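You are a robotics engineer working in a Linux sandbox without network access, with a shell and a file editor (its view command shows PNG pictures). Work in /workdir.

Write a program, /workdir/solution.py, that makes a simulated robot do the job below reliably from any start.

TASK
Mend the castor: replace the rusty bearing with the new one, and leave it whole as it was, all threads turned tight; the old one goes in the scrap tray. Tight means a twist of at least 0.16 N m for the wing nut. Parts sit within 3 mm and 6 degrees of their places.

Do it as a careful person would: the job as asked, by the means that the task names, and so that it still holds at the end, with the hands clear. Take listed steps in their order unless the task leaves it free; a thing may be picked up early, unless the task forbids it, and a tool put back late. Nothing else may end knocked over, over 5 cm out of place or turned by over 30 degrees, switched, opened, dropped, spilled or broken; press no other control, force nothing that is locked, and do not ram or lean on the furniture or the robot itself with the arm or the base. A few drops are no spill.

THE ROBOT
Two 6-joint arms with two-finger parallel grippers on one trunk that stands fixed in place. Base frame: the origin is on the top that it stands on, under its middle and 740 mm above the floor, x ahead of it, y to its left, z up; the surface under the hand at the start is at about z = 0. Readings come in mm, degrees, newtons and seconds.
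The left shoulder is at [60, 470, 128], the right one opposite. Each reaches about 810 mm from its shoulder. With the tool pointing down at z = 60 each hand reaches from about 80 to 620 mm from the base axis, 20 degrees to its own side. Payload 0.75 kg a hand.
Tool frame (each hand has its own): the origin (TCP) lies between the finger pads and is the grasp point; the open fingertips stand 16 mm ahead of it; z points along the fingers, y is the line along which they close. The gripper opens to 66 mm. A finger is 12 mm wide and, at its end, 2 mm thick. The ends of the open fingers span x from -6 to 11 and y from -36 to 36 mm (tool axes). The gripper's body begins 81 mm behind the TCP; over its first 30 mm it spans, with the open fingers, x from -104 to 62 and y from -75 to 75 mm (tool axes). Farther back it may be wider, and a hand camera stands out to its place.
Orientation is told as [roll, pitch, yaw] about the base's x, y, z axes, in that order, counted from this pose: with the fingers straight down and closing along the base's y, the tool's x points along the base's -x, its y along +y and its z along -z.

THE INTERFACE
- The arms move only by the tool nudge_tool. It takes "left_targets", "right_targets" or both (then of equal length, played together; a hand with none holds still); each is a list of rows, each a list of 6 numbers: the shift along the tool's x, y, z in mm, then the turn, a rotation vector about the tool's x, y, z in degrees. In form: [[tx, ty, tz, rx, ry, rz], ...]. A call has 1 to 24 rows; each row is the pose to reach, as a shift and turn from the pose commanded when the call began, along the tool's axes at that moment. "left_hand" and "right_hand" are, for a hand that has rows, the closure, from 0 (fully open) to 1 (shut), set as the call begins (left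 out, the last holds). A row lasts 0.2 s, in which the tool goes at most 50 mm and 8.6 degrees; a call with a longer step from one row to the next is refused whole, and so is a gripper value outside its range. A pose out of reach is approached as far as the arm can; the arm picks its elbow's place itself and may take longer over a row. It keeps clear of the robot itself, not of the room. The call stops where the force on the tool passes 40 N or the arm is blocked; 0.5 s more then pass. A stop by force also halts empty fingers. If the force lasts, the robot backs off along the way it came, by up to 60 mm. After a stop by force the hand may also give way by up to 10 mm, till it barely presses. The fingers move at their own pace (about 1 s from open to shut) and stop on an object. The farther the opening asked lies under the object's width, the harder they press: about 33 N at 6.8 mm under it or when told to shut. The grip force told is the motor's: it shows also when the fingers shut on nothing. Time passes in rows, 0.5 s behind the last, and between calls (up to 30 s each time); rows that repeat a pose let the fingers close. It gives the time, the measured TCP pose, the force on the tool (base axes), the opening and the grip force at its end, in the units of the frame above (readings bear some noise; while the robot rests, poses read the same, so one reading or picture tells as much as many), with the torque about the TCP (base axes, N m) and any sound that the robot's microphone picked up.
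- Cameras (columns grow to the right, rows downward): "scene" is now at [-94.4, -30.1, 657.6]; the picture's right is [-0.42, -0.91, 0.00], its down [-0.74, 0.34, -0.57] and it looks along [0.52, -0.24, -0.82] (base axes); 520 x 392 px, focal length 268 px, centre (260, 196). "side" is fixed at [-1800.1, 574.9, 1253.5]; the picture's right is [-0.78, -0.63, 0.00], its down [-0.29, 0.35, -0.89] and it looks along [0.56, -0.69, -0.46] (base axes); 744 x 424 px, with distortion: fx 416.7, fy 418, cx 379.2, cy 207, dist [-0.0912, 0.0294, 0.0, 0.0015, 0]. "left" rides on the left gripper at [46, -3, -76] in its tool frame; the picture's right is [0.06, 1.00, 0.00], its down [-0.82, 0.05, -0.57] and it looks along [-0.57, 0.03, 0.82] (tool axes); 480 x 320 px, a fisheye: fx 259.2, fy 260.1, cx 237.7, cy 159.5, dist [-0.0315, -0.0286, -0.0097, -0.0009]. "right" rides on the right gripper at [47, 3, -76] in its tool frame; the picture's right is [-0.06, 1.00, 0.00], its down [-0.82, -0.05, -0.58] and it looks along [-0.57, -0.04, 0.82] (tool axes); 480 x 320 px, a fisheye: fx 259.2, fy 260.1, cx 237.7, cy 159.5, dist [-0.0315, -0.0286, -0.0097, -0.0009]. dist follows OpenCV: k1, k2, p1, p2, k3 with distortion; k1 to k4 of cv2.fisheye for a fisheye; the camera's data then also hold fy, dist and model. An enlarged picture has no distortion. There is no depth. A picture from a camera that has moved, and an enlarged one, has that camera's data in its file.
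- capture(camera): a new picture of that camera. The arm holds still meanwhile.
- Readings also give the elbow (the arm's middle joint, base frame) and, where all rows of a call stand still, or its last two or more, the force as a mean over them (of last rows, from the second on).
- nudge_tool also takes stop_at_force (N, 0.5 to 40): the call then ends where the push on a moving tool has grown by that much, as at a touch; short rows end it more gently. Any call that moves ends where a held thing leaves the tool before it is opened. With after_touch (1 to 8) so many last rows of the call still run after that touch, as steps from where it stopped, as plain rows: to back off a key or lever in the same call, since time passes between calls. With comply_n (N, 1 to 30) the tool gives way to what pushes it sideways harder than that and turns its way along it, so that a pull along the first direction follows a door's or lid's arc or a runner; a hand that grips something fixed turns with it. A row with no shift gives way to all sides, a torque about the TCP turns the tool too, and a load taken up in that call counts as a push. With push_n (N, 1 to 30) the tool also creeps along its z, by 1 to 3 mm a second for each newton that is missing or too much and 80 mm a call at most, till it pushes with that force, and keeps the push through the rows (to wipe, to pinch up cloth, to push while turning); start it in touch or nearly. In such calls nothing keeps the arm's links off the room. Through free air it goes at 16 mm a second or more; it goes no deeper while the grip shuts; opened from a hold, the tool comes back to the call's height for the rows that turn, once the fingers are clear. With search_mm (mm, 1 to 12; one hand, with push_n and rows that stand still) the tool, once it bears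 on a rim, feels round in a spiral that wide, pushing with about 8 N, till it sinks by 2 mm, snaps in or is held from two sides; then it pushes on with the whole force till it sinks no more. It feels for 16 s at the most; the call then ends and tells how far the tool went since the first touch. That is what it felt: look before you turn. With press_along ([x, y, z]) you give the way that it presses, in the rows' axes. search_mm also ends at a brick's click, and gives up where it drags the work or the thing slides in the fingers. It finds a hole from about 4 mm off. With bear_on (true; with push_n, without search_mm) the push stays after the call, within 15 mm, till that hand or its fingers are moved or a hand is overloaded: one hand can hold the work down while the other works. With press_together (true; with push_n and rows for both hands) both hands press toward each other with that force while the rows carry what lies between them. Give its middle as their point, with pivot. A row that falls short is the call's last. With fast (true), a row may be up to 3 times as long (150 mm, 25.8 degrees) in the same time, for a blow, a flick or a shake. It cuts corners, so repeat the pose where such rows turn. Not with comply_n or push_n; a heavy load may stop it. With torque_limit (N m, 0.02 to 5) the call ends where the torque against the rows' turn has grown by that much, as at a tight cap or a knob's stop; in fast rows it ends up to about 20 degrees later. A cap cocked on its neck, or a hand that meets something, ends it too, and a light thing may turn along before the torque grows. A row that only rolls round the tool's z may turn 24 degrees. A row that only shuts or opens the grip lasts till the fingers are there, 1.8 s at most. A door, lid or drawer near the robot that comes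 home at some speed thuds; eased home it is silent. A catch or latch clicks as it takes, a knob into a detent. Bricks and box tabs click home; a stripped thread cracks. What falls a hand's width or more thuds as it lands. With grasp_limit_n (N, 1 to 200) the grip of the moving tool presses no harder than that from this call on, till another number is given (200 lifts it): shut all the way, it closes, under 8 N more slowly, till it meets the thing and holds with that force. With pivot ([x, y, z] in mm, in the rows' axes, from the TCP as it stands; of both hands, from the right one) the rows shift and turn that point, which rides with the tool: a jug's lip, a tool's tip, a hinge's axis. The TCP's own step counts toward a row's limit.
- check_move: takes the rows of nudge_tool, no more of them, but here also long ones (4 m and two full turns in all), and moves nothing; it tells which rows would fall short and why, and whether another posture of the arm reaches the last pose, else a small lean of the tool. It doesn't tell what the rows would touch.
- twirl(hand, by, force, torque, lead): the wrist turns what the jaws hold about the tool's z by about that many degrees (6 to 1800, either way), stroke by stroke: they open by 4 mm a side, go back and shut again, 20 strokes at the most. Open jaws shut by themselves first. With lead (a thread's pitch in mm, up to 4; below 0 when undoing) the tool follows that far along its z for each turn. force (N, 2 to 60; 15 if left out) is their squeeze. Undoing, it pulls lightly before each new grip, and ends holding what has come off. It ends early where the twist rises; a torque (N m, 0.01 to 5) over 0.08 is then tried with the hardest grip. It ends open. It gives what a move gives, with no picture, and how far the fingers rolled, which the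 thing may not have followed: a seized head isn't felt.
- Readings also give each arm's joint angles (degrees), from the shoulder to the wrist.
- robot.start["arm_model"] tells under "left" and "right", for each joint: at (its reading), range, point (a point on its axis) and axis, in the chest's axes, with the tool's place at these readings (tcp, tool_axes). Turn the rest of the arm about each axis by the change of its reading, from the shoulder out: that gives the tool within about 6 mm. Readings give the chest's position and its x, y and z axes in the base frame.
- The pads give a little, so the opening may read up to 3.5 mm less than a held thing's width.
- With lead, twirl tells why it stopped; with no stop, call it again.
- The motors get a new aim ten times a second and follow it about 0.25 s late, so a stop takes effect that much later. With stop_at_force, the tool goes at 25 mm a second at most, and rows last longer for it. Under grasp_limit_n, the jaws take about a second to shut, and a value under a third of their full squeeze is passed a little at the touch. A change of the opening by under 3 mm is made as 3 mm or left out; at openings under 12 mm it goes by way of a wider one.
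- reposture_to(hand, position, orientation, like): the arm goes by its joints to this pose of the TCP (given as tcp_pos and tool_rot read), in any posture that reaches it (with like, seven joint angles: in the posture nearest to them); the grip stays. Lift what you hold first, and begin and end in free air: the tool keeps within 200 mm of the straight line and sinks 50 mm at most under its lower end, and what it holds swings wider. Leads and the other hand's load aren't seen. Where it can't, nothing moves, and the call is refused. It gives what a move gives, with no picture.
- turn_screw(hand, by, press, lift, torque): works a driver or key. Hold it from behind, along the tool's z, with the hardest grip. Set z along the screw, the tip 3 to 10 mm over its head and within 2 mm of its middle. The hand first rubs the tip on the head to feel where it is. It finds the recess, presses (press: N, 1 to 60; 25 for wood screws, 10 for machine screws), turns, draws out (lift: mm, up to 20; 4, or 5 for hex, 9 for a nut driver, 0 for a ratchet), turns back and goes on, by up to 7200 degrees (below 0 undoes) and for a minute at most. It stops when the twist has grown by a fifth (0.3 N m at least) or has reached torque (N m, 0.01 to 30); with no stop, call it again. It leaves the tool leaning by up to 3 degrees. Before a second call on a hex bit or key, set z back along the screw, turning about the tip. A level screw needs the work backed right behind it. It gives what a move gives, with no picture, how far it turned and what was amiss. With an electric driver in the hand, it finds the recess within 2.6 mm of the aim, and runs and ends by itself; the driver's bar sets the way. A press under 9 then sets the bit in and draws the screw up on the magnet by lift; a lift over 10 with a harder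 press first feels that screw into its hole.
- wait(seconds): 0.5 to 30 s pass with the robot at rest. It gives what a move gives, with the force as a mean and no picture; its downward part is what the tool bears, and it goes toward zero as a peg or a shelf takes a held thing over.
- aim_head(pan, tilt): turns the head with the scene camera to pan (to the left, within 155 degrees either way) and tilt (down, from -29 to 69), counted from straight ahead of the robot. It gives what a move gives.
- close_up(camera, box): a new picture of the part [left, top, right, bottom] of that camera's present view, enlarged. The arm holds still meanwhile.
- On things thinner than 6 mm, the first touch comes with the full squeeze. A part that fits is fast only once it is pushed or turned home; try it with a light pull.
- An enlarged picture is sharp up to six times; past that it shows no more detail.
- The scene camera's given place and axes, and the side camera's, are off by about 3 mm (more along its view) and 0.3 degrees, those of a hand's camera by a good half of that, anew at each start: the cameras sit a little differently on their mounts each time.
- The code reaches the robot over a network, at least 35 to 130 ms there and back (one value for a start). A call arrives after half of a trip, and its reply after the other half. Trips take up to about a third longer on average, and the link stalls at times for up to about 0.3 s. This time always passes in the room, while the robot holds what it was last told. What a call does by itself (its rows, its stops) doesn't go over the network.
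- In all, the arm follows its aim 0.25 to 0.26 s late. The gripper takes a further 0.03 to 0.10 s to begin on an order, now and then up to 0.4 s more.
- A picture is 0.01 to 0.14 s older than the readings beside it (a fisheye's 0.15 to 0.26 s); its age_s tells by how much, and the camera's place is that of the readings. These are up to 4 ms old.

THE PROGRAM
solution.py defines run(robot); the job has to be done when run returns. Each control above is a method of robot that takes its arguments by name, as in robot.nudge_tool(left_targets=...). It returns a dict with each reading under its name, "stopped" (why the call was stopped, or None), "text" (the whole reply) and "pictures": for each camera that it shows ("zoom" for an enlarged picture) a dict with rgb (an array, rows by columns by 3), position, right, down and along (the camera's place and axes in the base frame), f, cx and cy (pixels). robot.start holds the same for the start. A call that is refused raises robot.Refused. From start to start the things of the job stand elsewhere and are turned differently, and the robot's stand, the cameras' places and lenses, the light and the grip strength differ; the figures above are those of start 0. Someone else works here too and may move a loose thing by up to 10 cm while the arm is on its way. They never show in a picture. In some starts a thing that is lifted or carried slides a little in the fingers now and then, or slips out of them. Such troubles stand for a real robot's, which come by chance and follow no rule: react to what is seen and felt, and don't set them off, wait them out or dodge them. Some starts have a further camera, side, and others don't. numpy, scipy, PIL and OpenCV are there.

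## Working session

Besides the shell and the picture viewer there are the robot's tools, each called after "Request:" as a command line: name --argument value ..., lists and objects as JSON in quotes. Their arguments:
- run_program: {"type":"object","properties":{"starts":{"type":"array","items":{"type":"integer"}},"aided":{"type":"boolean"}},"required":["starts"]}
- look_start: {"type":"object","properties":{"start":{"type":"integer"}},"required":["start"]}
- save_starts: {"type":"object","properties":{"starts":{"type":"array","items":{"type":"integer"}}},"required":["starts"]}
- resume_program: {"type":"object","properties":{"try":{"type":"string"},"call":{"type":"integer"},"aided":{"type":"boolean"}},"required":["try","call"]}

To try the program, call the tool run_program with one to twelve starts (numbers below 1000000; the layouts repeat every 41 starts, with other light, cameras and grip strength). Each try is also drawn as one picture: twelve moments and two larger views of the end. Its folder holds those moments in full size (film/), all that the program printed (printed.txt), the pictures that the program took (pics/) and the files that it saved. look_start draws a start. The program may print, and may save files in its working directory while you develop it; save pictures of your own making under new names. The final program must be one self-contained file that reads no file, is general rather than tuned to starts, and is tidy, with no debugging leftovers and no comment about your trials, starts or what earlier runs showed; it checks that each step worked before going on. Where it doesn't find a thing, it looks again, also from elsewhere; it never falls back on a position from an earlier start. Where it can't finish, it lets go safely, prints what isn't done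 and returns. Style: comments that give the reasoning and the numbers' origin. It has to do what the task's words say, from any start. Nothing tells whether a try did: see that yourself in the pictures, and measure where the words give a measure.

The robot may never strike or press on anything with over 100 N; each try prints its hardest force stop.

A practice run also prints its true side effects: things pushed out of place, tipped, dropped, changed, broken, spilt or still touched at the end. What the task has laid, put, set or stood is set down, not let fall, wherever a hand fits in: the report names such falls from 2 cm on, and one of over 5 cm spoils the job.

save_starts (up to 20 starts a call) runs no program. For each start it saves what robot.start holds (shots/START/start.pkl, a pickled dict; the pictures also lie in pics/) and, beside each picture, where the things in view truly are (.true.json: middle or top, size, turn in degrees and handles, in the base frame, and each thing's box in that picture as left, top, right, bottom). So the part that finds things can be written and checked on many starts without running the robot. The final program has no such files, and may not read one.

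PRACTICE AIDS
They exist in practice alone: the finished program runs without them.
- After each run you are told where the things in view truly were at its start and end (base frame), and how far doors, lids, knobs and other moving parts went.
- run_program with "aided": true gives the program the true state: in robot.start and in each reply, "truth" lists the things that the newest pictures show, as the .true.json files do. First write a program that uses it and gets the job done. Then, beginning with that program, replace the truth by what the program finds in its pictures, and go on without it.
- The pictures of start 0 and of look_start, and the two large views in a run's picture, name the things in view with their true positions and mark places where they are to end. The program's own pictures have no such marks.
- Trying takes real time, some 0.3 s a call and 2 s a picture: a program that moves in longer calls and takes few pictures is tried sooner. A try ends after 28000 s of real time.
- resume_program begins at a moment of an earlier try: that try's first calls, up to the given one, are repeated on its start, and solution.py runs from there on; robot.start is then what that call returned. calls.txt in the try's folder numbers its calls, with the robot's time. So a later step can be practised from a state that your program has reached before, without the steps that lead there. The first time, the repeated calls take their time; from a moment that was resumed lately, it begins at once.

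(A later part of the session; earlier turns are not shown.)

```bash
cd /workdir; cat src/e*.py
```

```text
# ---------------------------------------------------------------------------------------------
# Getting about, and finding things
# ---------------------------------------------------------------------------------------------

class Scout:
    """Moves the hands from place to place, and keeps the Room up to date."""
    LEAN = 15  # lets the hands reach over the stem, and still grips a flat ring low on both sides
    GATE = 242  # the height at which fingertips and held parts pass over the stem

    def __init__(self, robot):
        self.link, self.room = Link(robot), Room()
        self.arms = [Arm(self.link, side) for side in ("left", "right")]
        self.fitter = None  # the arm that works on the castor

    def home_pose(self, arm):
        """Over the arm's own side of the table, where it hides none of the work from the head."""
        place = np.array([240, 0.8 * arm.chain.shoulder[1], 320])
        return place, tool_axes(arm.heading(place), self.LEAN)

    def go_home(self, arm):
        p, R = self.home_pose(arm)
        if norm(arm.pose()[0] - p) > 40:
            self.travel(arm, p, R, retreat=True)
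        arm.trail = []

    def travel(self, arm, p, R, retreat=False):
        """Go to a pose. With `retreat`, a hand that is hemmed in first backs out along the way that it came."""
        arm.recall(p, R)
        goal = arm.joints_for(p, R, slack=2)
        if goal is None:
            raise Mishap("a pose is out of reach")
        while not (route := self.plan_route(arm, goal)):
            if not (retreat and arm.trail):
                raise Mishap("there is no clear way")
            arm.swing(arm.trail.pop())
        arm.trail = route[:1]
        for q in route[1:]:
            arm.swing(q, rest=2 * (q is goal))
            arm.trail.append(q)

    def plan_route(self, arm, goal):
        """The shortest of some simple routes that keeps clear of everything: joint angles from here to the goal."""
        start = arm.joints()
        if self.room.to_bulk is None:
            return [start, goal]  # nothing is known yet, but the hands begin above everything
        stops, exits = [start, goal], []
        for ways_out in (self.ways_out(arm, start), self.ways_out(arm, goal)):
            first = len(stops)
            stops += ways_out
            own = range(first, len(stops))
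            exits.append([()] + [(i,) for i in own] + [(i, j) for i in own for j in own[-1:] if i != j])
        places = [arm.chain.forward(q)[0] for q in stops]
        routes = [(0, *out, *back[::-1], 1) for out, back in itertools.product(*exits)]
        routes.sort(key=lambda route: sum(norm(places[i] - places[j]) + 60 for i, j in zip(route, route[1:])))
        columns, legs = self.room.columns(), {}

        def room_at(q):
            return min(self.room.arm_clearance(arm, q, arm.gap(), columns), arm.chain.forward(q)[0][2] - 35)

        def spare(i, j):
            """The soft arm strays by some 15 mm on its way, but less near the ends of it."""
            if (i, j) not in legs:
                count = int(max(norm(places[i] - places[j]) / 14, abs(stops[i] - stops[j]).max() / 6)) + 2
                legs[i, j] = min(room_at(q) - min(16, *(room - 2 + 0.1 * norm(arm.chain.forward(q)[0] - place)
                                                        for room, place in ends))
                                 for q in np.linspace(stops[i], stops[j], count))
            return legs[i, j]

        ends = [(room_at(start), places[0]), (room_at(goal), places[1])]
        for allowance, route in itertools.product((0, 8), routes):
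            if all(spare(i, j) >= -allowance for i, j in zip(route, route[1:])):
                return [stops[i] for i in route]
        return None

    def ways_out(self, arm, q):
        """Joint angles above and behind a pose; the last are high up and drawn in toward the shoulder."""
        p, R, _ = arm.chain.forward(q)
        p, R = p + arm.shift, arm.skew @ R
        back = -unit(R[:, 0] * -FLAT)
        poses = [(p + rise * UP + behind * back, R)
                 for rise, behind in ((70, 0), (10, 90), (70, 90), (210, 0), (150, 90)) if p[2] + rise < 330]
        out = (p - arm.chain.shoulder) * FLAT
        high = arm.chain.shoulder * FLAT + unit(out) * np.clip(norm(out) - 100, 250, 430) + 300 * UP
        poses.append((high, tool_axes(arm.heading(p), self.LEAN)))
        return [q for pose in poses if (q := arm.joints_for(*pose)) is not None]

    def close_up(self, view, place, radius):
        """An enlarged picture of what that view showed round a place."""
        middle, half = view.project(place), radius * view.f[0] / norm(place - view.p) * 1.15
        box = np.r_[np.maximum(middle - half, 0), np.minimum(middle + half, view.size)]
        for arm in self.arms:
            if arm.side == view.camera:
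                return arm.look(box)
        return self.link.picture(view.camera, box)

    def head_views(self):
        """Pictures of the table with the arms out of the way: straight ahead, then to either side."""
        for arm in self.arms:
            self.go_home(arm)
        for pan in (0, -30, 30):
            self.link("aim_head", pan=pan, tilt=58)
            view = self.link.picture("scene")
            self.link.learn_hue(view, Chart(view, (60, -350), (480, 350), cell=10).points)
            yield view

    def hand_views(self):
        """Pictures from the hands: round the castor, which hides things from the head, then farther off."""
        room = self.room
        away = bearing_of(room.castor)
        places = [room.castor + 110 * toward(away + angle) for angle in (0, 60, -60, 180)]
        for place in places + [np.array([x, y, 0]) for x in (380, 160) for y in (-250, 0, 250)]:
            for arm, turn in itertools.product(sorted(self.arms, key=lambda a: norm(a.chain.shoulder - place)), (1, 0)):
                # Along the head's line of sight, the castor would be in the way once more.
                heading = arm.heading(place) + turn * 45 * np.sign(arm.heading(place))
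                p, R = place - 150 * toward(heading) + 230 * UP, tool_axes(heading, self.LEAN)
                q = arm.joints_for(p, R)
                if q is not None and room.arm_clearance(arm, q, OPEN, room.columns()) > 25 and not arm.part:
                    self.use(arm)
                    self.travel(arm, p, R)
                    view = arm.look(None)
                    fit = find_pose(view, room.castor_shape(), room.castor, room.axes, 6, [1.5, 1.5, 1], 80 * UP)
                    if fit.quality > Fit.FAIR:
                        arm.correct(view, fit, room.castor, keep=False)  # from so far off, it is only rough
                    yield view
                    break

    def use(self, arm):
        """Make room for this arm, and have its camera ready."""
        for other in self.arms:
            if other is not arm:
                self.go_home(other)
        for turn in (0, -25, 25):
            if arm.mount is None:
                p, R = self.home_pose(arm)
                self.travel(arm, p, rot(z=turn) @ R)
                arm.open()
                arm.calibrate()
        if arm.mount is None:
            raise Impasse(f"the {arm.side} hand's camera doesn't show its fingers")

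    def find_castor(self, view):
        """The red bumper high over a blue plate; the leaflet's drawings of them are too small to pass."""
        room = self.room
        low, high = (Chart(view, room.LOW, room.HIGH, z) for z in (9, BUMPER.seat + 14))
        for plate in low.patches(hue_is(low.colour, "blue"), 5000):
            middle, along = low.rectangle(plate)
            for red in high.patches(hue_is(high.colour, "red") & high.within(90, middle), 1200):
                place = high.points[red].mean(0) * FLAT
                axes = rot(z=along + 180 * (toward(along) @ (middle - place) < 0))
                zoom = self.close_up(view, place + 100 * UP, 150)
                fit = find_pose(zoom, room.castor_shape(), place, axes, [8, 5, 2], [0.3, 0.3, 4])
                if fit.quality > Fit.FAIR:
                    room.castor, room.axes = fit.p * FLAT, levelled(fit.R)
                    return True
        return False

    def find_tray(self, view):
        chart = Chart(view, self.room.LOW, self.room.HIGH, z=20)
        for patch in chart.patches(hue_is(chart.colour, "orange"), 4000):
            middle, along = chart.rectangle(patch)
            zoom = self.close_up(view, middle, 110)
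            fit = find_pose(zoom, Shape([TRAY]), middle, rot(z=along - 90), [5, 5, 0], [0, 0, 5])
            if fit.quality > Fit.FAIR:
                self.room.tray = fit.p * FLAT, fit.R
                return True
        return False

    def map_table(self, view):
        """Note where the mat is bare, what else stands on it, and which parts are no longer where they lay."""
        room = self.room
        chart = Chart(view, np.subtract(room.LOW, 60), np.add(room.HIGH, 60))
        for part, (p, _) in list(room.lying.items()):
            spot = chart.within(part.radius + 10, p)
            # Steel may mirror the mat's hue, but it isn't so evenly bright.
            if chart.mat[spot].mean() > 0.95 and chart.colour[spot][:, 2].std() < 0.04:
                del room.lying[part]
        clutter = ndimage.binary_opening(~chart.mat)
        ours = chart.covered_by(room.columns() + room.grounds(), 12)
        strange = clutter & ~ours & ~chart.covered_by(room.MAST[:1], 12)
        room.to_clutter = chart.distances(clutter)
        room.to_bulk = chart.distances(np.any([~chart.seen, *chart.patches(strange, 4500)], 0))
        if room.to_scenery is None and room.tray and not self.loose_parts():
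            # The leaflet, nearly twice as bright as the mat, may also show close beside the castor.
            paper = chart.colour[..., 2] > np.median(chart.colour[chart.mat][:, 2]) + 0.35
            room.to_scenery = chart.distances(ndimage.binary_opening(clutter & (paper | ~ours), iterations=2))

    def identify(self, view, part, spot):
        """If the part is what the view shows round that point: its Fit, and which way of it is up."""
        room, found = self.room, []
        guesses = [(rot(x=tilt), 2) for tilt in (0, *part.rests)]  # attitudes, and how unsure they are
        if part.winged:
            guesses += [(rot(x=90) @ rot(z=spin), 6) for spin in (-16, 16)]  # rolled till a wing touches
        # Beside the plate or the tray, it may lean on their edge.
        if len({room.floor(spot + aside) for aside in circle(part.radius + 5)}) > 1:
            guesses += [(rot(x=tilt), 6) for tilt in ((18, 70, 115) if part.winged else (18,))]
        for attitude, unsure in guesses:
            yaws = range(0, 360, 30) if abs(attitude[2, 2]) < 0.99 else range(0, 180, 45) if part.winged else (0,)
            play, turn = [6, 6, 3], [unsure, unsure, 15 * (len(yaws) > 1)]
            fits = [Fit(view, part.shape, self.sighted(view, part, spot, axes), axes, play, turn, part.middle)
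                    for axes in (rot(z=yaw) @ attitude for yaw in yaws)]
            # A highlight can hold a fit a little off the outline: search again round the best ones.
            fits += [Fit(view, part.shape, fit.p, fit.R, np.multiply(play, 0.7), np.multiply(turn, 0.7), part.middle)
                     for fit in sorted(fits, key=lambda fit: fit.quality)[-3:]]
            rough = max(fits, key=lambda fit: fit.quality)
            fit = Fit(view, part.shape, rough.p, rough.R, 2, [0.75 * unsure, 0.75 * unsure, 5], part.middle)
            # Among so many guesses, chance does better: the odd attitudes need a clearer case.
            if fit.quality > Fit.FAIR + 0.06 * tipped(attitude) and self.looks_like(view, part, fit):
                found.append((fit.quality - 0.02 * tipped(attitude) - 0.03 * (unsure > 2), fit,
                              fit.R[2] if unsure > 2 else attitude[2]))
                if fit.quality > 0.8 and 180 not in part.rests:
                    break
        return max(found, key=lambda entry: entry[0])[1:] if found else None

    def sighted(self, view, part, point, axes):
        """Where a part lies whose middle is seen toward this point: from afar, its distance is unsure."""
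        height = (self.room.resting(part, point, axes) + axes @ part.middle)[2]
        return self.room.resting(part, view.on_plane(view.project(point), height), axes)

    @staticmethod
    def looks_like(view, part, fit):
        """Several rings have much the same outline: tell them apart by their colour."""
        radius, top = part.solids[0].outline.max(0)
        # The end that faces down would mirror the mat.
        points = fit.p + (circle(0.85 * radius, 36) + (0.9 if fit.R[2, 2] > -0.3 else 0.1) * top * UP) @ fit.R.T
        points = points[view.shows(points)]
        return len(points) > 5 and hue_is(view.colour(points), part.hue).mean() > 0.3

    def search_view(self, view, part):
        room = self.room
        chart = Chart(view, room.LOW, room.HIGH, part.height / 2 + 2)
        # Seen at a grazing angle, nothing can be told apart.
        grazing = ~chart.within(1.6 * view.p[2], view.p)
        known = chart.covered_by(room.columns(plate=False), 3) | chart.covered_by(room.MAST[:1], -10)
        if room.to_scenery and part.hue == "grey":  # the leaflet's corner, for one, could pass for bright steel
            ground = view.on_plane(view.project(chart.points), Chart.GROUND)
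            known |= room.to_scenery(ground.reshape(-1, 3)).reshape(known.shape) < 4
        spots = [spot for spot in chart.spots(part, grazing | known) if not room.taken(spot)]
        # A part that lies against something large is mapped as one with it, but makes only its fringe.
        room_by = [room.to_bulk(spot + circle(35)) for spot in spots]
        for spot in ([spot for spot, free in zip(spots, room_by) if free.min() > 0][:4]
                     + [spot for spot, free in zip(spots, room_by) if free.min() == 0 < np.median(free)][:4]):
            zoom = self.close_up(view, spot, 60)
            if found := self.identify(zoom, part, spot):
                fit, axes = found[0], levelled(found[0].R, found[1])
                place = self.sighted(zoom, part, fit.p + fit.R @ part.middle, axes)
                if not room.taken(place + axes @ part.middle):
                    room.lying[part] = place, axes
                    return True
        return False

    def loose_parts(self):
        """The parts whose place isn't known."""
        known = [*self.room.stack, *self.room.lying, *(arm.part for arm in self.arms)]
        return [part for part in [NEW, OLD] + KEPT if part not in known]

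    def take_stock(self):
        """Look the table over, and search for whatever is missing."""
        room = self.room
        room.tray = None
        for overview in self.head_views():
            if room.castor is None and not self.find_castor(overview):
                continue
            self.find_tray(overview)
            self.map_table(overview)
            for part in self.loose_parts():
                self.search_view(overview, part)
            if room.tray:
                break
        if room.castor is None:
            raise Impasse("the castor is nowhere to be seen")
        self.fitter = min(self.arms, key=lambda arm: norm(arm.chain.shoulder - room.castor))
        if self.loose_parts() or not room.tray:
            self.meet_castor()
            for view in self.hand_views():
                if (room.tray or self.find_tray(view)) and all([self.search_view(view, p) for p in self.loose_parts()]):
                    break
        self.map_table(overview)  # what has been found is strange no longer

    def meet_castor(self):
        """The fitter's first look at the castor, from so far off that its unknown error does no harm."""
        arm, room = self.fitter, self.room
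        for behind, turn in ((75, 0), (100, 0), (75, 20)):
            if arm.errors:
                return
            self.use(arm)
            heading = arm.heading(room.castor) + turn
            self.travel(arm, room.castor - behind * toward(heading) + 255 * UP, tool_axes(heading, self.LEAN))
            view = arm.look()
            middle = (BUMPER.seat + BUMPER.height / 2) * UP
            chart = Chart(view, room.castor - 70, room.castor + 70, middle[2], cell=1.5)
            for red in chart.patches(hue_is(chart.colour, "red"), 1200)[:1]:
                place = chart.points[red].mean(0) * FLAT
                rough = Fit(view, room.stem_shape(), place, LEVEL, [4, 4, 6], [3, 3, 0], middle)
                fit = find_pose(view, room.stem_shape(), rough.p, rough.R, 2, [2, 2, 0], middle)
                if fit.quality > Fit.FAIR:
                    arm.correct(view, fit, room.castor)
        if not arm.errors:
            raise Impasse("the hand's camera doesn't find the castor")
```

```bash
cd /workdir; sed -n 1,430p src/f*.py
```

```text
# ---------------------------------------------------------------------------------------------
# The job
# ---------------------------------------------------------------------------------------------

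class Job(Scout):
    ASIDE, SCRAP, CASTOR = "aside", "in the scrap tray", "on the castor"
    HOVER = 60  # the height from which the hand looks at what lies on the table
    TIGHT = 0.32  # N m: twice what is asked, since the wrist's friction blurs the reading by half of that

    def __init__(self, robot):
        super().__init__(robot)
        self.tight = True  # whether the wing nut is
        self.searches = 0  # how many times in a row a lost part has been looked for in vain
        self.reviewed = False  # whether the finished work has been looked over
        self.failed = []  # poses over the table in which a part could not be taken or put down
        self.steps = ([(part, self.ASIDE) for part in KEPT[::-1]] + [(OLD, self.SCRAP)]
                      + [(part, self.CASTOR) for part in [NEW] + KEPT])

    # ----- On the table -----

    def stance(self, arm, part, poses, width, least):
        """Of poses (cost, p, R), the cheapest in which the hand has room to come down and close, with an opening."""
        room = self.room
        columns, best = room.columns(without=part), (np.inf, None)
        poses = [(cost + 15 * sum(norm(rotvec(R.T @ tried)) < 25 for tried in self.failures(p)), p, R)
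                 for cost, p, R in poses]
        for cost, p, R in sorted(poses, key=lambda pose: pose[0]):
            if cost > best[0] or arm.slack(p + self.HOVER * UP, R) < 15:
                continue
            for gap, price in ((OPEN, 0), (min(width + 7, OPEN), 1)) if width else ((0, 0),):
                if (p + Fingers(gap).hull()[:, :3] @ R.T)[:, 2].min() < room.floor(p + R @ TIP) - 3:
                    continue
                spare = room.clearance(p, R, gap, columns)
                if spare > least:
                    coming = [room.clearance(p + rise * UP, R, gap, columns) for rise in (20, 40, self.HOVER)]
                    closing = [room.clearance(p, R, less, columns) for less in np.arange(width, gap, 6)]
                    spare = min(spare, *coming, *closing)
                total = cost + price + max(12 - spare, 0) ** 2 / 15
                if spare > least and total < best[0]:
                    q, high = (arm.joints_for(p + rise * UP, R) for rise in (0, self.HOVER + 10))
                    # Where the wrist is straight, the slightest turn makes the forearm spin.
                    if (q is not None and high is not None
                            and min(abs(q[4]), abs(high[4])) > 8 and abs(q - high).max() < 25
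                            and room.arm_clearance(arm, q, gap, columns) > least - 20 * bool(arm.part)):
                        best = total, (p, R, gap)
        return best[1]

    def failures(self, place):
        """The hand's attitudes in the tries that went wrong over this place."""
        return [R for p, R in self.failed if norm((p - place) * FLAT) < 35]

    @staticmethod
    def oddness(arm, place, heading):
        return abs(wrap(heading - arm.heading(place))) / 25

    def least_lean(self, height=THREAD_END + NUT.hold):
        """As upright as the fitter can be at this height on the stem; at full stretch it would jerk."""
        arm, place = self.fitter, self.room.castor + (height + TIP[2]) * UP
        return next((lean for lean in np.arange(0, 10, 0.5)
                     if arm.slack(place, tool_axes(arm.heading(place), lean)) > 20), 10)

    def grips(self, arm, part, place, axes):
        """The poses in which the hand can take a part that stands upright, each with a cost."""
        headings, leans = arm.heading(place) + np.arange(-105, 106, 7.5), (self.LEAN, 22, 29, 36)
        if part.winged:
            headings, leans = bearing_of(axes[:, 0]) + np.array([0, 180]), self.least_lean() + np.arange(0, 25, 8)
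        for heading, lean in itertools.product(headings, leans):
            R = tool_axes(heading, lean)
            yield (self.oddness(arm, place, heading) + (lean - leans[0]) / 7,
                   place + max(part.hold, 2.5) * UP - R @ TIP, R)

    def righting_grips(self, arm, part, place, axes):
        """The same for a part that has tipped over. The fingers close along the axis that it has tipped
        about, and lean so that leaning the other way stands it up: the table allows -45 to 50 degrees."""
        headings = bearing_of(axes[:, 2]) + np.array([0, 180])
        if not tipped(-axes):
            headings = np.arange(0, 360, 20)
        for heading, lean in itertools.product(headings, range(-44, 37, 5)):
            R = tool_axes(heading, lean)
            upright = bearing_of(-(axes[:, 2] @ R)[[2, 0]])
            tip = place + axes @ part.waist + 3 * R[:, 2]  # a little past the widest point
            tip[2] = max(tip[2], self.room.floor(tip) + 1 + 5.5 * abs(R[2, 0]))
            yield (self.oddness(arm, place, heading) / 2 + abs(lean - self.LEAN) / 30
                   + max(upright - 45, -40 - upright, 0) / 2, tip - R @ TIP, R)

    def end_grips(self, arm, part, place, axes):
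        """The same for the nut on its side, whose wings give no hold: a finger on each end of its hub."""
        axis = axes[:, 2]
        hub, down = place + part.span(axes, axis) / 2 * axis, unit(axis[2] * axis - UP)
        for side, angle in itertools.product((1, -1), range(-40, 41, 10)):
            along = rot(*angle * axis) @ down
            R = np.c_[np.cross(side * axis, along), side * axis, along]
            # Square to the wings there is the most room. The tips go to the bore's middle, as the table allows.
            yield (self.oddness(arm, place, bearing_of(-R[:, 0])) / 2 + 10 * abs(along @ axes[:, 0]),
                   hub + (2 if down[2] < -0.9 else -1) * along - R @ TIP, R)

    def grasp_for(self, arm, part, place, axes, least):
        """How the arm can get hold of a part: a pose, an opening, and what to do there. Or None."""
        grips = self.righting_grips if tipped(axes) else self.grips
        if part.winged:
            if tilt_of(axes[:, 2]) > 145:
                return None  # it stands on its wings, and a drag will topple it
            grips = self.end_grips if tilt_of(axes[:, 2]) > 45 else self.grips
        poses = list(grips(arm, part, place, axes))
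        stance = self.stance(arm, part, poses, part.span(axes, poses[0][2][:, 1]), least)
        return stance and (*stance, self.lift)

    def drag_for(self, arm, part, place, axes, least):
        """The same for dragging it out of a tight place, with the shut fingertips on its middle."""
        top = (place + axes @ part.middle) * FLAT + (place + part.corners @ axes.T)[:, 2].max() * UP
        poses = []
        for heading, lean in itertools.product(arm.heading(place) + np.arange(-105, 106, 15), range(-30, 41, 10)):
            R = tool_axes(heading, lean)
            poses.append((self.oddness(arm, place, heading) + abs(lean - 10) / 10, top - R @ TIP, R))
        stance = self.stance(arm, part, poses, 0, least)
        return stance and (*stance, self.drag)

    def pick_up(self, part, arms):
        """With the first of these arms that can; or only move it so that it can be picked up next time."""
        room = self.room
        place, axes = room.lying[part]
        planners = [self.grasp_for, self.drag_for][::-1 if len(self.failures(place)) % 3 == 2 else 1]
        # Where it is tight, the margins may be eaten into: the soft arm comes to no harm by a touch.
        arm, plan = next(((arm, plan) for least, planner, arm in itertools.product((1, -4), planners, arms)
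                          if (plan := planner(arm, part, place, axes, least))), (None, None))
        if not arm:
            del room.lying[part]
            raise Mishap(f"no hand can get at the {part.name}")
        p, R, gap, action = plan
        self.failed.append((p, R))
        self.use(arm)
        self.travel(arm, p + self.HOVER * UP, R)
        self.spot_lying(arm, part)
        rise = room.column_of(part).top + 9 - (p + R @ TIP)[2]
        arm.reach(p + rise * UP, R, 2, 2, rest=1)
        view = arm.look()
        fit = find_pose(view, part.shape, *room.lying[part], 2, [1, 1, 4], part.middle)
        if fit.quality < Fit.FAIR:
            del room.lying[part]
            raise Mishap(f"the {part.name} isn't under the hand")
        arm.correct(view, fit, place, axes[2])
        # Follow the part's turn about the vertical, as far as its shape tells one.
        planned, axes = axes, levelled(fit.R, axes[2])
        if part.winged or tipped(axes) and tipped(-axes):
            telling = 0 if part.winged else 2
            turn = rot(z=wrap(bearing_of(axes[:, telling]) - bearing_of(planned[:, telling]), 180))
            p, R = place + turn @ (p - place), turn @ R
        if gap < OPEN:
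            arm.open(gap)
        arm.reach(p + rise * UP, R, 1.2, 3)
        if abs(R[2, 1]) > 0.2:  # the lower finger has to get under the part
            arm.reach(p - 20 * R[:, 2], R, 1.5, 3)
        arm.reach(p, R, 1.0, 3)
        action(arm, part, place, axes)

    def lift(self, arm, part, place, axes):
        arm.take(part, place, axes)
        del self.room.lying[part], self.failed[-1]
        arm.line(arm.pose()[0] + self.HOVER * UP)

    def drag(self, arm, part, place, axes):
        """Hook the fingertips into the bore, and go the way that ends with the most room round the part."""
        room, (p, R), middle = self.room, arm.pose(), place + axes @ part.middle
        columns, worth = room.columns(without=part), {}
        for angle, length in itertools.product(range(0, 360, 15), (25, 45, 70)):
            steps = np.outer(np.linspace(0, length, 6), toward(angle))
            spare, hand = room.spare(middle + steps, part), [room.clearance(p + step, R, 0, columns) for step in steps]
            if (spare.min() > min(spare[0], part.radius) - 2 and min(hand) > min(hand[0], 2) - 2
                    and arm.joints_for(p + steps[-1] + self.HOVER * UP, R) is not None):
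                # The castor is tall enough to be in the way of the gripper's body, too.
                from_castor = norm(middle + steps[-1] - room.castor)
                worth[angle, length] = min(spare[-1], 60) + min(from_castor, 170) / 2 - length / 10
        if not worth:
            raise Mishap(f"the {part.name} is hemmed in")
        angle, length = max(worth, key=worth.get)
        arm.press(3, rows=5)
        down = (-UP @ arm.read_pose()[1]).tolist()
        arm.line(arm.pose()[0] + length * toward(angle), speed=30, push_n=3, press_along=down)
        self.leave_lying(arm, part, middle + (arm.pose()[0] - p) * FLAT, axes)

    def leave_lying(self, arm, part, middle, axes):
        """Take the hand up from a part that should now lie so, and see how it does."""
        arm.line(arm.pose()[0] + self.HOVER * UP, rest=2)
        arm.open()
        self.room.lying[part] = self.room.resting(part, middle, axes), axes
        self.spot_lying(arm, part, own=True)

    def spot_lying(self, arm, part, own=False):
        """Find a part below the hand, and correct the arm by it. If the hand has only just put it
        there (`own`), it is rather the part's place that isn't known exactly."""
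        room, view = self.room, arm.look()
        place, axes = room.lying.pop(part)
        fit, up = find_pose(view, part.shape, place, axes, 4, [2, 2, 6], part.middle), axes[2]
        if fit.quality < Fit.GOOD or not self.looks_like(view, part, fit):
            chart = Chart(view, place - 70, place + 70, room.floor(place) + part.height / 2, cell=1.5)
            found = (self.identify(view, part, spot) for spot in chart.spots(part, ~chart.seen)[:2])
            fit, up = next(filter(None, found), (None, None))
        if not fit or tilt_of(fit.R @ up) > 12:
            raise Mishap(f"the {part.name} isn't where it lay")
        seen = levelled(fit.R, up)
        # The readings are less than 20 mm off: any more, and it is the part that has moved.
        moved = norm((fit.p - place) * FLAT) > 20 or norm(seen[:, 2] - axes[:, 2]) > 0.35
        if own or moved:
            place = room.resting(part, fit.p + fit.R @ part.middle, seen)
        if abs(fit.p[2] - place[2]) > 15:
            raise Mishap(f"the {part.name} isn't where it lay")
        arm.correct(view, fit, place, up)
        room.lying[part] = place, seen
        if moved and (not own or tipped(seen)):
            raise Mishap(f"the {part.name} has moved")

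    def landing(self, arm, place, heading, short=0):
        """The pose in which the held part touches down on a place, so many degrees short of upright."""
        lean = arm.load_lean()
        R = tool_axes(heading, lean - np.sign(lean) * short) if short else arm.pose_for_load(place, heading)[1]
        if arm.load_side():
            # Sideways, the gripper's rail clears the table up to 48 degrees; from 39 on, the nut settles on its foot.
            R = tool_axes(heading, 48, 90 * arm.load_side())
        p = self.room.resting(arm.part, place, R @ arm.grasp[1]) - R @ arm.grasp[0]
        # The fingertips may reach lower than the part.
        return p + max(self.room.floor(place) + 1 - (p + R @ TIP)[2], 0) * UP, R

    def way_down(self, arm, place, short=0, least=1.0):
        """The heading in which the arm can set down what it holds at this place, or None."""
        headings = arm.heading(place) + np.arange(-45, 46, 7.5)
        poses = [(self.oddness(arm, place, heading), *self.landing(arm, place, heading, short)) for heading in headings]
        stance = self.stance(arm, arm.part, poses, arm.gap(), least)
        return stance and next(heading for heading, pose in zip(headings, poses) if pose[2] is stance[1])

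    def free_spot(self, arm, taker):
        """A place on the bare mat where the arm can put its part down and the taker can pick it up."""
        room, part = self.room, arm.part
        spots = np.array(list(itertools.product(range(80, 480, 15), range(-420, 421, 15), [0])), float)
        columns = room.columns() + room.grounds()
        spare = np.minimum(room.to_clutter(spots), np.min([column.distance(spots) for column in columns], 0))
        # Comfortably within reach, near the castor, and with room for open fingers all round.
        reaches = [norm((spots - a.chain.shoulder) * FLAT, axis=1) for a in (arm, taker)]
        cost = (sum(np.maximum(abs(reach - 400) - 60, 0) for reach in reaches)
                + 0.3 * norm(spots - room.castor, axis=1) + 6 * np.maximum(70 - spare, 0))
        if NEW in room.lying:
            cost += 2 * np.maximum(130 - norm(spots - room.lying[NEW][0], axis=1), 0)
        cost += 200 * np.array([len(self.failures(spot)) for spot in spots])
        cost[spare < part.radius + 14] = np.inf
        # If the hand can't lean far enough to stand a part up, the nut settles by itself from 38 degrees,
        # and the flat cover from 74. Failing that, the part is laid down for a better grip.
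        lean = arm.load_lean()
        shorts = [short for short in (0, 10, 20, 30, 38, 74, *part.rests) if -46 < lean - np.sign(lean) * short < 67]
        for short, (least, count) in itertools.product(shorts, ((10, 60), (2, 300))):
            for spot in spots[np.argsort(cost)[:min(count, np.isfinite(cost).sum())]]:
                if self.way_down(arm, spot, short, least) is None:
                    continue
                if taker is arm or arm.askew or self.grasp_for(taker, part, spot, rot(z=taker.heading(spot)), least):
                    return spot, short
        raise Impasse(f"there is no free place for the {part.name}")

    def set_down(self, arm, place, short=0):
        part, heading = arm.part, self.way_down(arm, place, short)
        p, R = self.landing(arm, place, heading, short)
        self.failed.append((p, R))
        self.use(arm)
        self.travel(arm, p + (self.HOVER + 10) * UP, R)
        self.check_ground(arm, place)
        p, R = self.landing(arm, place, heading, short)
        # The last centimetre is felt for.
        arm.reach(p + 11 * UP, R, 3, 2)
        for _ in range(3):
            before = arm.pose()[0][2]
            arm.press(3)
            if arm.pose()[0][2] < p[2] + 4 or arm.pose()[0][2] > before - 1:
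                break
        if arm.pose()[0][2] > p[2] + 15:
            raise Mishap(f"something is in the way under the {part.name}")
        self.failed.pop()
        at, axes = arm.load()
        arm.open(min(arm.gap() + 14, OPEN))
        if not arm.askew:
            return self.leave_lying(arm, part, at, levelled(axes))
        arm.line(arm.pose()[0] - 40 * arm.pose()[1][:, 2] * FLAT + 4 * UP, speed=40)  # a finger may be under it
        arm.line(arm.pose()[0] + self.HOVER * UP, rest=2)
        arm.open()
        return self.take_stock()  # how it has settled can't be seen from a hand that leans so far

    def check_ground(self, arm, place):
        """Someone may have moved the tray, or have put something on the free place."""
        room = self.room
        if room.in_tray(place):
            view = arm.look(None)
            fit = find_pose(view, Shape([TRAY]), *room.tray, 6, [2, 2, 3], 14 * UP)
            chart = Chart(view, fit.p - 35, fit.p + 35)
            # The floor's sheen makes it paler than the walls, but it stays far redder than the mat.
            on_floor = (chart.colour[chart.seen][:, 0] > 0.4).mean() > 0.9
            if fit.quality > Fit.FAIR and norm((fit.p - room.tray[0]) * FLAT) < 22 and on_floor:
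                return arm.correct(view, fit, room.tray[0])
        else:
            chart = Chart(arm.look(), place - 50, place + 50)
            if not chart.patches(~chart.mat & chart.within(arm.part.radius + 10, place), 120):
                return None
        self.take_stock()
        raise Mishap("the place to set it down has changed")

    # ----- On the stem -----

    def gate_pose(self):
        arm, castor = self.fitter, self.room.castor
        R = tool_axes(arm.heading(castor), self.LEAN)
        return castor + (self.GATE + 3) * UP - R @ TIP, R

    def go_over_stem(self, p, R):
        arm = self.fitter
        self.use(arm)
        if norm((arm.tip() - self.room.castor) * FLAT) > 15:
            self.travel(arm, p, R)
        arm.reach(p, R, 5, 2, rest=1)

    def sight(self, play=2.0, doubtful=None, view=None):
        """Correct the fitter's pose by a look at the castor, leaving out a part whose place is in doubt."""
        arm, room = self.fitter, self.room
        view = view or arm.look()
        blockers = list(view.blockers)
        for part in {doubtful, NUT} & room.stack.keys():
            view.block(part.shape, room.castor + room.stack[part], rot(z=room.wings))
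        # A look down the stem tells least about the height, above all past a part in the fingers.
        play, turn = play * np.array([[1, 1, 0.05 if arm.part else 0.4], [0.4, 0.4, 0]])
        fit = find_pose(view, room.stem_shape(doubtful), room.castor, LEVEL, play, turn, 160 * UP)
        view.blockers = blockers
        if fit.quality < Fit.FAIR:
            raise Mishap("the castor doesn't look as it should")
        arm.correct(view, fit, room.castor)
        return view

    @staticmethod
    def hides_castor(part, at):
        """Whether a ring at this place leaves too little of the castor in sight to correct the arm by."""
        return at[2] > max(part.seat + 25, 175) and part.radius > 20

    def fit_on_stem(self, view, part, places, spins=(0,), unsure=False):
        """The best fit of a part near any of these places, with the rest of the stack in the way."""
        room, blockers = self.room, list(view.blockers)
        view.block(room.stem_shape(without=part), room.castor, LEVEL)
        if part.winged:  # the thread centres the nut
            play, turn = (1.5 if unsure else [0.4, 0.4, 1.5]), [0.2, 0.2, 10]
        else:  # the rings have play, and may sit cocked where they have stuck
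            play, turn = [1, 1, 1.5], np.multiply([1, 1, 0], 6 if unsure else 0.5)
        fits = [Fit(view, part.shape, room.castor + at, rot(z=room.wings + spin),
                    3 if self.hides_castor(part, at) else play, turn, part.middle) for at in places for spin in spins]
        view.blockers = blockers
        return max(fits, key=lambda fit: fit.quality * (fit.p[2] > part.seat - 3))

    def gauge(self, part, play=2.0, spins=(0,), lost=False):
        """See just how a part sits on the stem; if it isn't as expected, look all along the stem."""
        room, view = self.room, self.fitter.look()
        clear = 0.58 if part.winged else Fit.GOOD  # the nut mirrors the mat all over, and never shows all its edges
        if not self.hides_castor(part, room.stack[part]):
            with contextlib.suppress(Mishap):
                self.sight(play, part, view)
        expected = room.stack.pop(part) * UP
        fit = self.fit_on_stem(view, part, [expected], spins, unsure=not part.winged and expected[2] > part.seat + 3)
        if fit.quality < clear:
            heights = np.arange(part.seat, STEM_TOP - 3, 4)
            fit = self.fit_on_stem(view, part, [expected, *np.outer(heights, UP)],
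                                   range(0, 180, 30) if part.winged else spins, unsure=True)
        # The ring below could pass for a lost one, so that needs a clear case.
        if fit.quality < (clear if lost else Fit.FAIR) or not self.looks_like(view, part, fit):
            raise Mishap(f"the {part.name} isn't on the stem")
        at = room.stack[part] = fit.p - room.castor
        if part.winged:
            # How far the wings have turned tells the nut's height more finely than its outline does.
            turned = wrap(bearing_of(fit.R[:, 0]) - room.wings, 180)
            room.wings += turned
            reckoned = expected[2] + turned / 360 * PITCH
            if abs(at[2] - reckoned) < 3:
                at[2] = 0.75 * reckoned + 0.25 * at[2]
        elif at[2] < part.seat + 2:
            # The bores leave a ring 1.2 mm of play; what seems more is the camera's error.
            at[:] = at * min(1, 1.2 / norm(at[:2])) * FLAT + part.seat * UP
            self.sight(1.0, view=view)
        elif self.hides_castor(part, at):
            at -= (at + fit.R @ part.middle) * FLAT
            self.fitter.correct(view, fit, room.castor + at, fit.R[2])
        return fit

    def seated(self, part):
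        return part in self.room.stack and self.room.stack[part][2] < part.seat + 2

    def grip_on_stem(self, part):
        arm, room = self.fitter, self.room
        self.go_over_stem(*self.gate_pose())
        cocked = self.gauge(part, play=3.0).R
        place, heading = room.castor + room.stack[part], arm.heading(room.castor)
        R = tool_axes(heading, self.LEAN)
        tip = place + part.hold * UP
        if part in (OLD, NEW):
            # A bearing is a tight fit, and the fingers hold that only 14 mm or more behind their tips.
            # These find room between the fork's legs, and the lean takes the gripper's body past the stem.
            R = tool_axes(heading + wrap(bearing_of(room.axes[:, 1]) - heading, 180), 28)
            tip = place + part.middle + 17 * R[:, 2]
            self.move_on_stem(place[2] + part.height + 12 - arm.tip()[2], wrap(bearing_of(-R[:, 0]) - heading))
        over = tip * FLAT + (place[2] + part.height + 8) * UP
        arm.reach(over - R @ TIP, R, 2, 2, rest=1)
        if self.seated(part) and part not in (OLD, NEW):
            self.sight()
        else:
            self.sight_ring(part, LEVEL if self.seated(part) else cocked)
        arm.reach(over - R @ TIP, R, 1.2, 3)
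        arm.reach(tip - R @ TIP, R, 1.0, 4)
        arm.take(part, place, LEVEL)
        del room.stack[part]

    def sight_ring(self, part, axes):
        """Like sight, by one ring alone: from close by, little else of the castor shows its outline."""
        arm, room = self.fitter, self.room
        view, place = arm.look(), room.castor + room.stack[part]
        view.block(room.stem_shape(without=part), room.castor, LEVEL)
        fit = find_pose(view, part.shape, place, axes, 3, [1, 1, 0], part.middle)
        if fit.quality < Fit.FAIR:
            raise Mishap(f"the {part.name} isn't under the hand")
        arm.correct(view, fit, place, axes[2])

    def move_on_stem(self, rise, turn):
        """Move the fingertips along the stem and round it, in short enough pieces that they keep to it."""
        arm = self.fitter
        pieces = int(abs(turn) / 25) + 1
        for _ in range(pieces):
            R = rot(z=turn / pieces) @ arm.pose()[1]
            arm.line(arm.tip() + rise / pieces * UP - R @ TIP, R, 60)

    def draw_off(self):
        """Lift the held part off the stem; one that sticks is pulled, but no harder than it needs."""
        arm = self.fitter
        before = arm.load()[0][2]
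```

```bash
cd /workdir; sed -n 431,840p src/f*.py
```

```text
        if before < STEM_TOP and arm.part is not NUT:
            # The arm gives about a millimetre to the newton, so this pulls with 16 N at the most.
            arm.line(arm.pose()[0] + 16 * UP, speed=40)
            if arm.load()[0][2] - before > 10 and arm.part not in (OLD, NEW):
                self.shed()
            elif not self.force_along(UP, 14, lambda: STEM_TOP + 1 - arm.load()[0][2]):
                arm.relax()
                raise Mishap(f"the {arm.part.name} won't come off")
        if arm.part is NUT:
            # The upright hand is near the end of its reach here, so it leans again once the nut is clear.
            arm.reach(arm.pose()[0] + max(STEM_TOP + 3 - arm.load()[0][2], 0) * UP, arm.pose()[1], 2, 1)
            p, R = self.gate_pose()
            arm.line(p - 12 * UP, R)
        else:
            arm.reach(arm.pose()[0] + (self.GATE - 6 - arm.load()[0][2]) * UP, arm.pose()[1], 5, 1)

    def force_along(self, way, force, left, most=30):
        """Press that way with a force that grows whenever the hand sticks, till no distance is `left`."""
        for _ in range(24):
            before = left()
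            if before < 0:
                return True
            # Through free air the hand creeps by 3 mm a row or more: don't overshoot by much.
            self.fitter.press(force, int(np.clip(before / 3, 6, 14)), way)
            if before - left() < min(8, before / 2):
                if force == most and before - left() < 1:
                    break
                force = min(force + 6, most)
        return left() < 0

    def shed(self):
        """The ring that the held part lay on may cling to it. Rocking them on the stem parts the two."""
        arm, room = self.fitter, self.room
        for below in [part for part in room.stack if abs(part.seat + part.height - arm.part.seat) < 1]:
            for attempt in range(11):
                view, hanging = arm.look(), arm.load()[0] - room.castor - below.height * UP
                lying = self.fit_on_stem(view, below, [room.stack[below]]).quality
                if lying > min(Fit.GOOD, self.fit_on_stem(view, below, [hanging]).quality + 0.15):
                    break
                if attempt == 10:
                    raise Mishap(f"the {below.name} clings to the {arm.part.name}")
                # Higher up the stem they can be tilted more, but the ring isn't to slide down far.
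                if attempt > 1 and hanging[2] < below.seat + 32:
                    arm.line(arm.pose()[0] + 10 * UP, speed=40)
                angle = min(10 + 2 * attempt, 16) * LEVEL[attempt % 2]
                arm.nudge([[0, 0, 0, *angle * share] for share in (0.5, 1, 1, 0.5, 0, -0.5, -1, -1, -0.5, 0, 0)],
                          pivot=TIP.tolist())

    def poise(self, place, heading):
        """Bring the held part's foot to a place over the stem, as closely as the camera can tell."""
        arm = self.fitter
        for _ in range(4):
            arm.reach(*arm.pose_for_load(place, heading), 0.6, 4, rest=1)
            self.sight(1.5, view=self.check_grip())
            miss = arm.load()[0] - place
            if norm(miss * FLAT) < 0.9 and abs(miss[2]) < 3:
                return
        if norm(miss * FLAT) > 2:
            raise Mishap(f"the {arm.part.name} can't be lined up")

    def check_grip(self):
        """A picture from the fitter, which has to show that the held part still sits square in the fingers."""
        arm = self.fitter
        view = next((view for _ in range(2) if (view := arm.look()).load_seen), None)
        arm.askew |= view is None
        if arm.askew:
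            raise Mishap(f"the {arm.part.name} has turned in the fingers")
        return view

    def thread_on(self, top, aim, heading):
        """Lead the held part's bore over something whose top is at this height and offset."""
        arm, place = self.fitter, self.room.castor + aim * FLAT
        tight = arm.part is NEW
        for _ in range(3):
            self.poise(place + (top + 6) * UP, heading)
            # If it misses, this is how far the soft arm is bent: some 10 N.
            arm.line(*arm.pose_for_load(place + (top - 10) * UP, heading), speed=20)
            # The bores have hardly a millimetre's play, and catch on the first turn of the thread.
            # If the arm has strayed by more than its chamfer, though, a push would only tip the part.
            if arm.load()[0][2] > top - 5.5 and norm((arm.load()[0] - place) * FLAT) < 2.6:
                arm.press(14 if tight else 6, rows=2, search_mm=4)
                arm.relax()
                view = self.check_grip()
                with contextlib.suppress(Mishap):  # a wide part that has sunk far hides the castor
                    self.sight(view=view)
            at, axes = arm.load()
            entered = at[2] < top - 4.5 or tight and at[2] < top and norm((at - place) * FLAT) < 1.5
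            if entered and tilt_of(axes[:, 2]) < 12:
                return
            self.draw_off()
        raise Mishap(f"the {arm.part.name} doesn't go on")

    def put_on(self):
        arm, room = self.fitter, self.room
        part, heading = arm.part, arm.heading(room.castor)
        p, R = self.gate_pose() if part is NUT else arm.pose_for_load(room.castor + self.GATE * UP, heading)
        self.go_over_stem(p, R)
        self.sight(3.0, view=self.check_grip())
        self.thread_on(STEM_TOP, np.zeros(3), heading)
        if part is NUT:
            arm.press(3, rows=5)
            arm.relax()
            self.check_grip()  # instead of going on, it may have pivoted in the fingers
            at, axes = arm.load()
            if at[2] > STEM_TOP - 3.5 or tilt_of(axes[:, 2]) > 13:
                raise Mishap("the wing nut doesn't go on")
            room.wings, self.tight = bearing_of(axes[:, 0]), False
            return self.let_go(THREAD_END, part)
        if part is BUMPER:
            self.thread_on(SLEEVE.seat + SLEEVE.height, room.stack[SLEEVE], heading)
        # The grip passes on some 15 N at the most; what sticks harder is pressed home afterwards.
        self.force_along(-UP, 4, lambda: arm.load()[0][2] - part.seat - 2.5, most=16)
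        arm.press(3, rows=6)
        arm.relax()
        if arm.load()[0][2] > STEM_TOP - 12:
            self.check_grip()  # so near the top, the stem doesn't keep it from tipping
        return self.let_go(max(arm.load()[0][2], part.seat), part)

    def press_home(self, part):
        """Press a part that sticks down to its seat, with a fingertip on its top on each side of the stem."""
        arm, room = self.fitter, self.room
        heading, top = arm.heading(room.castor), room.stack[part][2] + part.height
        if norm((arm.tip() - room.castor) * FLAT) > 15:
            self.go_over_stem(*self.gate_pose())
            self.gauge(part, play=3.0)
            return
        lean = self.least_lean(top + 8)
        R, heel = tool_axes(heading, lean), TIP + [min(lean, 4), 0, 0]  # leaning, the tips bear with one corner
        over = room.castor + (top + 8) * UP - R @ heel
        arm.reach(over, R, 2, 2, rest=1)
        # A cocked ring is pressed toward its high side: by 3 mm at the 12 degrees that its bore allows.
        arm.reach(over - 15 * self.gauge(part).R[:, 2] * FLAT, R, [1.2, 1.2, 5], 4)
        arm.open(part.solids[0].outline[:, 0].min() + part.radius)
        # Asked to go on past the seat, this ends with the hardest push, which leaves no gap under the part.
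        self.force_along(-UP, 8, lambda: arm.tip()[2] - part.seat - part.height + 8, most=28)
        arm.relax()
        height = max(arm.tip()[2] - part.height, part.seat)
        arm.line(arm.pose()[0] + 12 * UP)
        self.let_go(height, part)
        if not self.seated(part) and room.stack[part][2] + part.height > top - 2:
            # It is jammed rather than tight: off with it, and on again.
            self.grip_on_stem(part)
            self.draw_off()

    def let_go(self, height, part):
        arm = self.fitter
        self.room.stack[part] = height * UP
        arm.open()
        if not part.winged:
            arm.line(arm.pose()[0] + min(30, self.GATE - arm.tip()[2]) * UP, rest=2)
        self.gauge(part)

    # ----- The wing nut -----

    def nut_pose(self, spin):
        room = self.room
        R = tool_axes(self.fitter.heading(room.castor), self.least_lean(), spin)
        # On the tool's axis, about which the wrist rolls, the hub would be too near the fingertips' edge.
        return room.castor + room.stack[NUT] + NUT.hold * UP - R @ (TIP * [0.5, 1, 1]), R

    def spin(self):
        """How far the wrist is rolled, clockwise from above."""
        arm = self.fitter
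        return wrap(arm.heading(self.room.castor) - bearing_of(-arm.pose()[1][:, 0]))

    def approach_nut(self):
        """Come down with the open fingers on both sides of the nut, which they clear at any roll."""
        arm = self.fitter
        if norm(arm.pose()[0] - self.nut_pose(0)[0]) > 12:
            self.go_over_stem(*self.gate_pose())
            self.gauge(NUT, play=3.0)
            arm.reach(*self.nut_pose(0), 2, 3, rest=1)
            self.gauge(NUT)

    def square_spin(self, sense, least):
        """The roll at which the fingers close square to the wings, counted in that sense, from `least` on."""
        return (sense * (self.fitter.heading(self.room.castor) - self.room.wings) - least) % 180 + least

    def grip_nut(self, spin):
        """Grip the hub between the wings. It is high enough for the fingers to be 3 mm up or down."""
        arm, room = self.fitter, self.room
        arm.roll(spin - self.spin())
        arm.reach(*self.nut_pose(spin), [2, 2, 3], 5, rest=1)
        arm.take(NUT, room.castor + room.stack[NUT], rot(z=room.wings))

    def leave_nut(self, sense, spin):
        """Let go of the nut, which was gripped at that roll of the wrist, and see where it has got to."""
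        arm, room = self.fitter, self.room
        turned = self.spin() - spin
        arm.open()
        room.wings -= turned
        room.stack[NUT] = room.stack[NUT] - turned / 360 * PITCH * UP
        arm.roll(-sense * 88 - self.spin())
        self.gauge(NUT, spins=sense * np.array([0, 25, 50]))  # the fingers may slip till they bear on the wings

    def stroke(self, sense, **options):
        """Turn the nut by up to half a turn, clockwise for a sense of 1.

        On a tight nut the fingers slip by 40 degrees till they bear on the wings, and 25 more build up
        the twist. To have that within the wrist's 110 degrees, the hub may be gripped ahead of square.
        """
        start = max(self.square_spin(sense, -135), -110)
        self.grip_nut(sense * start)
        stopped = self.turn_nut(sense * max(88 - start, 65), **options)
        self.leave_nut(sense, sense * start)
        return stopped

    def turn_nut(self, angle, pace=22.5, **options):
        arm, calls = self.fitter, int(abs(angle) / pace / 24) + 1
        return any(arm.roll(angle / calls, -angle / calls / 360 * PITCH, pace, **options) for _ in range(calls))

    def pull_nut(self):
        """Turn the wings into line with the hand, and try whether a light pull takes the nut off."""
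        arm, room = self.fitter, self.room
        spin = self.square_spin(1, -75)
        self.grip_nut(spin)
        arm.roll(-spin)
        before = arm.tip()[2]
        arm.press(8, rows=4, way=UP)
        if arm.tip()[2] > before + 7:
            del room.stack[NUT]
            return True
        arm.relax()
        self.leave_nut(-1, spin)
        return False

    def unscrew(self):
        self.approach_nut()
        self.tight = False
        for _ in range(22):
            if self.room.stack[NUT][2] > THREAD_END - PITCH / 2 and self.pull_nut():
                return self.draw_off()
            self.stroke(-1)
        raise Mishap("the wing nut doesn't come off")

    def tighten(self):
        """Tight is where the twist stops the wrist twice running, and the nut is seen to have stayed put."""
        room, stopped = self.room, False
        self.approach_nut()
        for _ in range(28):
            before, wings = stopped, room.wings
            # The wrist follows a quarter of a second late: go slowly where the nut may seat.
            near = room.stack[NUT][2] < NUT.seat + 1.5
            stopped = self.stroke(1, pace=4 if near else 22.5, torque_limit=self.TIGHT)
            if before and stopped and abs(room.wings - wings) < 12:
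                if not self.seated(NUT):
                    self.stroke(-1)
                    raise Mishap("the wing nut binds before it is down")
                self.tight = True
                return
        raise Mishap("the wing nut doesn't get tight")

    # ----- The order of things -----

    def holder(self, part):
        return next((arm for arm in self.arms if arm.part is part), None)

    def is_done(self, part, goal):
        room = self.room
        if goal == self.CASTOR:
            return self.seated(part) and (self.tight or part is not NUT)
        return part in room.lying and room.in_tray(room.lying[part][0]) == (goal == self.SCRAP)

    def advance(self, part, goal):
        """Take a part one step nearer to its goal, from wherever it is."""
        room, arm = self.room, self.holder(part)
        if goal == self.SCRAP and not room.tray:
            self.take_stock()
            if not room.tray:
                raise Mishap("the scrap tray can't be seen")
        elif part in room.stack and part is NUT and goal == self.CASTOR:
            self.tighten()
        elif part in room.stack and part is NUT:
            self.unscrew()
        elif part in room.stack and goal == self.CASTOR:
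            self.press_home(part)
        elif part in room.stack:
            self.grip_on_stem(part)
            self.draw_off()
        elif part in room.lying:
            end = room.tray[0] if goal == self.SCRAP else room.castor
            self.pick_up(part, sorted(self.arms, key=lambda a: norm(a.chain.shoulder - end)))
        elif not arm:
            self.find_again(part)
        elif goal == self.CASTOR and arm is self.fitter and not arm.askew:
            self.put_on()
        elif goal == self.SCRAP and self.way_down(arm, room.tray[0]) is not None:
            self.set_down(arm, room.tray[0])
        else:
            other = next(a for a in self.arms if a is not arm)
            self.set_down(arm, *self.free_spot(arm, other if goal == self.SCRAP else self.fitter))

    def find_again(self, part):
        """Look where the fitter is, if that is at the stem; then over the table; and then at the stem."""
        self.searches += 1
        if self.searches > 5:
            raise Impasse(f"the {part.name} is nowhere to be seen")
        if norm((self.fitter.tip() - self.room.castor) * FLAT) > 20:
            self.take_stock()
        if part in self.loose_parts():
            self.go_over_stem(*self.gate_pose())
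            self.room.stack[part] = part.seat * UP
            try:
                self.gauge(part, play=3.0, lost=True)
            except Mishap:
                self.room.stack.pop(part, None)
                self.go_home(self.fitter)
                raise
        self.searches = 0

    def withdraw(self):
        """After a mishap: open empty hands, and lift them straight out of wherever they are."""
        for arm in self.arms:
            if arm.part in self.room.stack or not arm.part and arm.gap() < OPEN - 3:
                arm.open()
            if self.room.castor is not None and norm((arm.tip() - self.room.castor) * FLAT) < 20:
                if arm.part:
                    self.draw_off()
                else:
                    arm.roll(-self.spin())
                    arm.line(*self.gate_pose())
            elif arm.tip()[2] < self.HOVER - 10:
                arm.line(arm.pose()[0] + (self.HOVER - arm.tip()[2]) * UP)

    def persist(self, done, step, what):
        """Take steps till it is done. Even by way of the other hand, that needs no more than five."""
        trouble, mishaps = None, 0
        for _ in range(40):
            try:
                if trouble:
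                    self.withdraw()
                if done():
                    return
                trouble = None
                step()
            except Mishap as mishap:
                print(f"{what}: {mishap}")
                trouble, mishaps = mishap, mishaps + 1
                if mishaps == 14:
                    break
        raise Impasse(f"{what}: {trouble or 'it gets no further'}")

    def begin(self):
        self.take_stock()
        if self.loose_parts() or not self.room.tray:
            raise Mishap("the new bearing or the scrap tray can't be seen")
        self.meet_castor()

    def work(self):
        while self.steps:
            part, goal = self.steps[0]
            self.persist(lambda: self.is_done(part, goal), lambda: self.advance(part, goal),
                         f"Putting the {part.name} {goal}")
            del self.steps[0]

    def review(self):
        """A last look, with the hands clear: someone may have moved the scrap or its tray meanwhile."""
        self.withdraw()
        room, view = self.room, next(self.head_views())
        self.find_tray(view)
        if OLD in room.lying:
            place, axes = last = room.lying.pop(OLD)
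            middle = place + axes @ OLD.middle
            if self.identify(self.close_up(view, middle, 60), OLD, middle) or not self.search_view(view, OLD):
                room.lying[OLD] = last  # it is still there, or hidden from the head
        self.reviewed = True

    def mend(self):
        self.persist(lambda: self.room.tray and self.fitter.errors and not self.loose_parts(), self.begin,
                     "Looking round")
        for _ in range(3):
            self.work()
            self.reviewed = False
            self.persist(lambda: self.reviewed, self.review, "Looking the work over")
            if self.is_done(OLD, self.SCRAP):
                return
            self.steps = [(OLD, self.SCRAP)]
        raise Impasse("the rusty bearing doesn't stay in the tray")

    def give_up(self):
        """Put down whatever the hands hold, on a free place if that can be done, and take them away."""
        for attempt, arm in itertools.product(range(4), self.arms):
                if arm.part and attempt == 3:
                    for _ in range(5):
                        arm.press(3, rows=24)  # down to whatever is below, by up to 80 mm a call
                    arm.open()
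                self.withdraw()
                if arm.part:
                    self.set_down(arm, *self.free_spot(arm, arm))
                self.go_home(arm)

    def carry_out(self):
        try:
            self.mend()
            print("The castor is mended, and the rusty bearing lies in the scrap tray.")
        except Exception as reason:  # an Impasse, or anything unforeseen: the hands have to be made safe alike
            print(f"Giving up: {reason}.")
            for part, goal in self.steps:
                print(f"Not done: putting the {part.name} {goal}")
            if not self.tight:
                print("Not done: tightening the wing nut")
            self.give_up()


def run(robot):
    Job(robot).carry_out()
```

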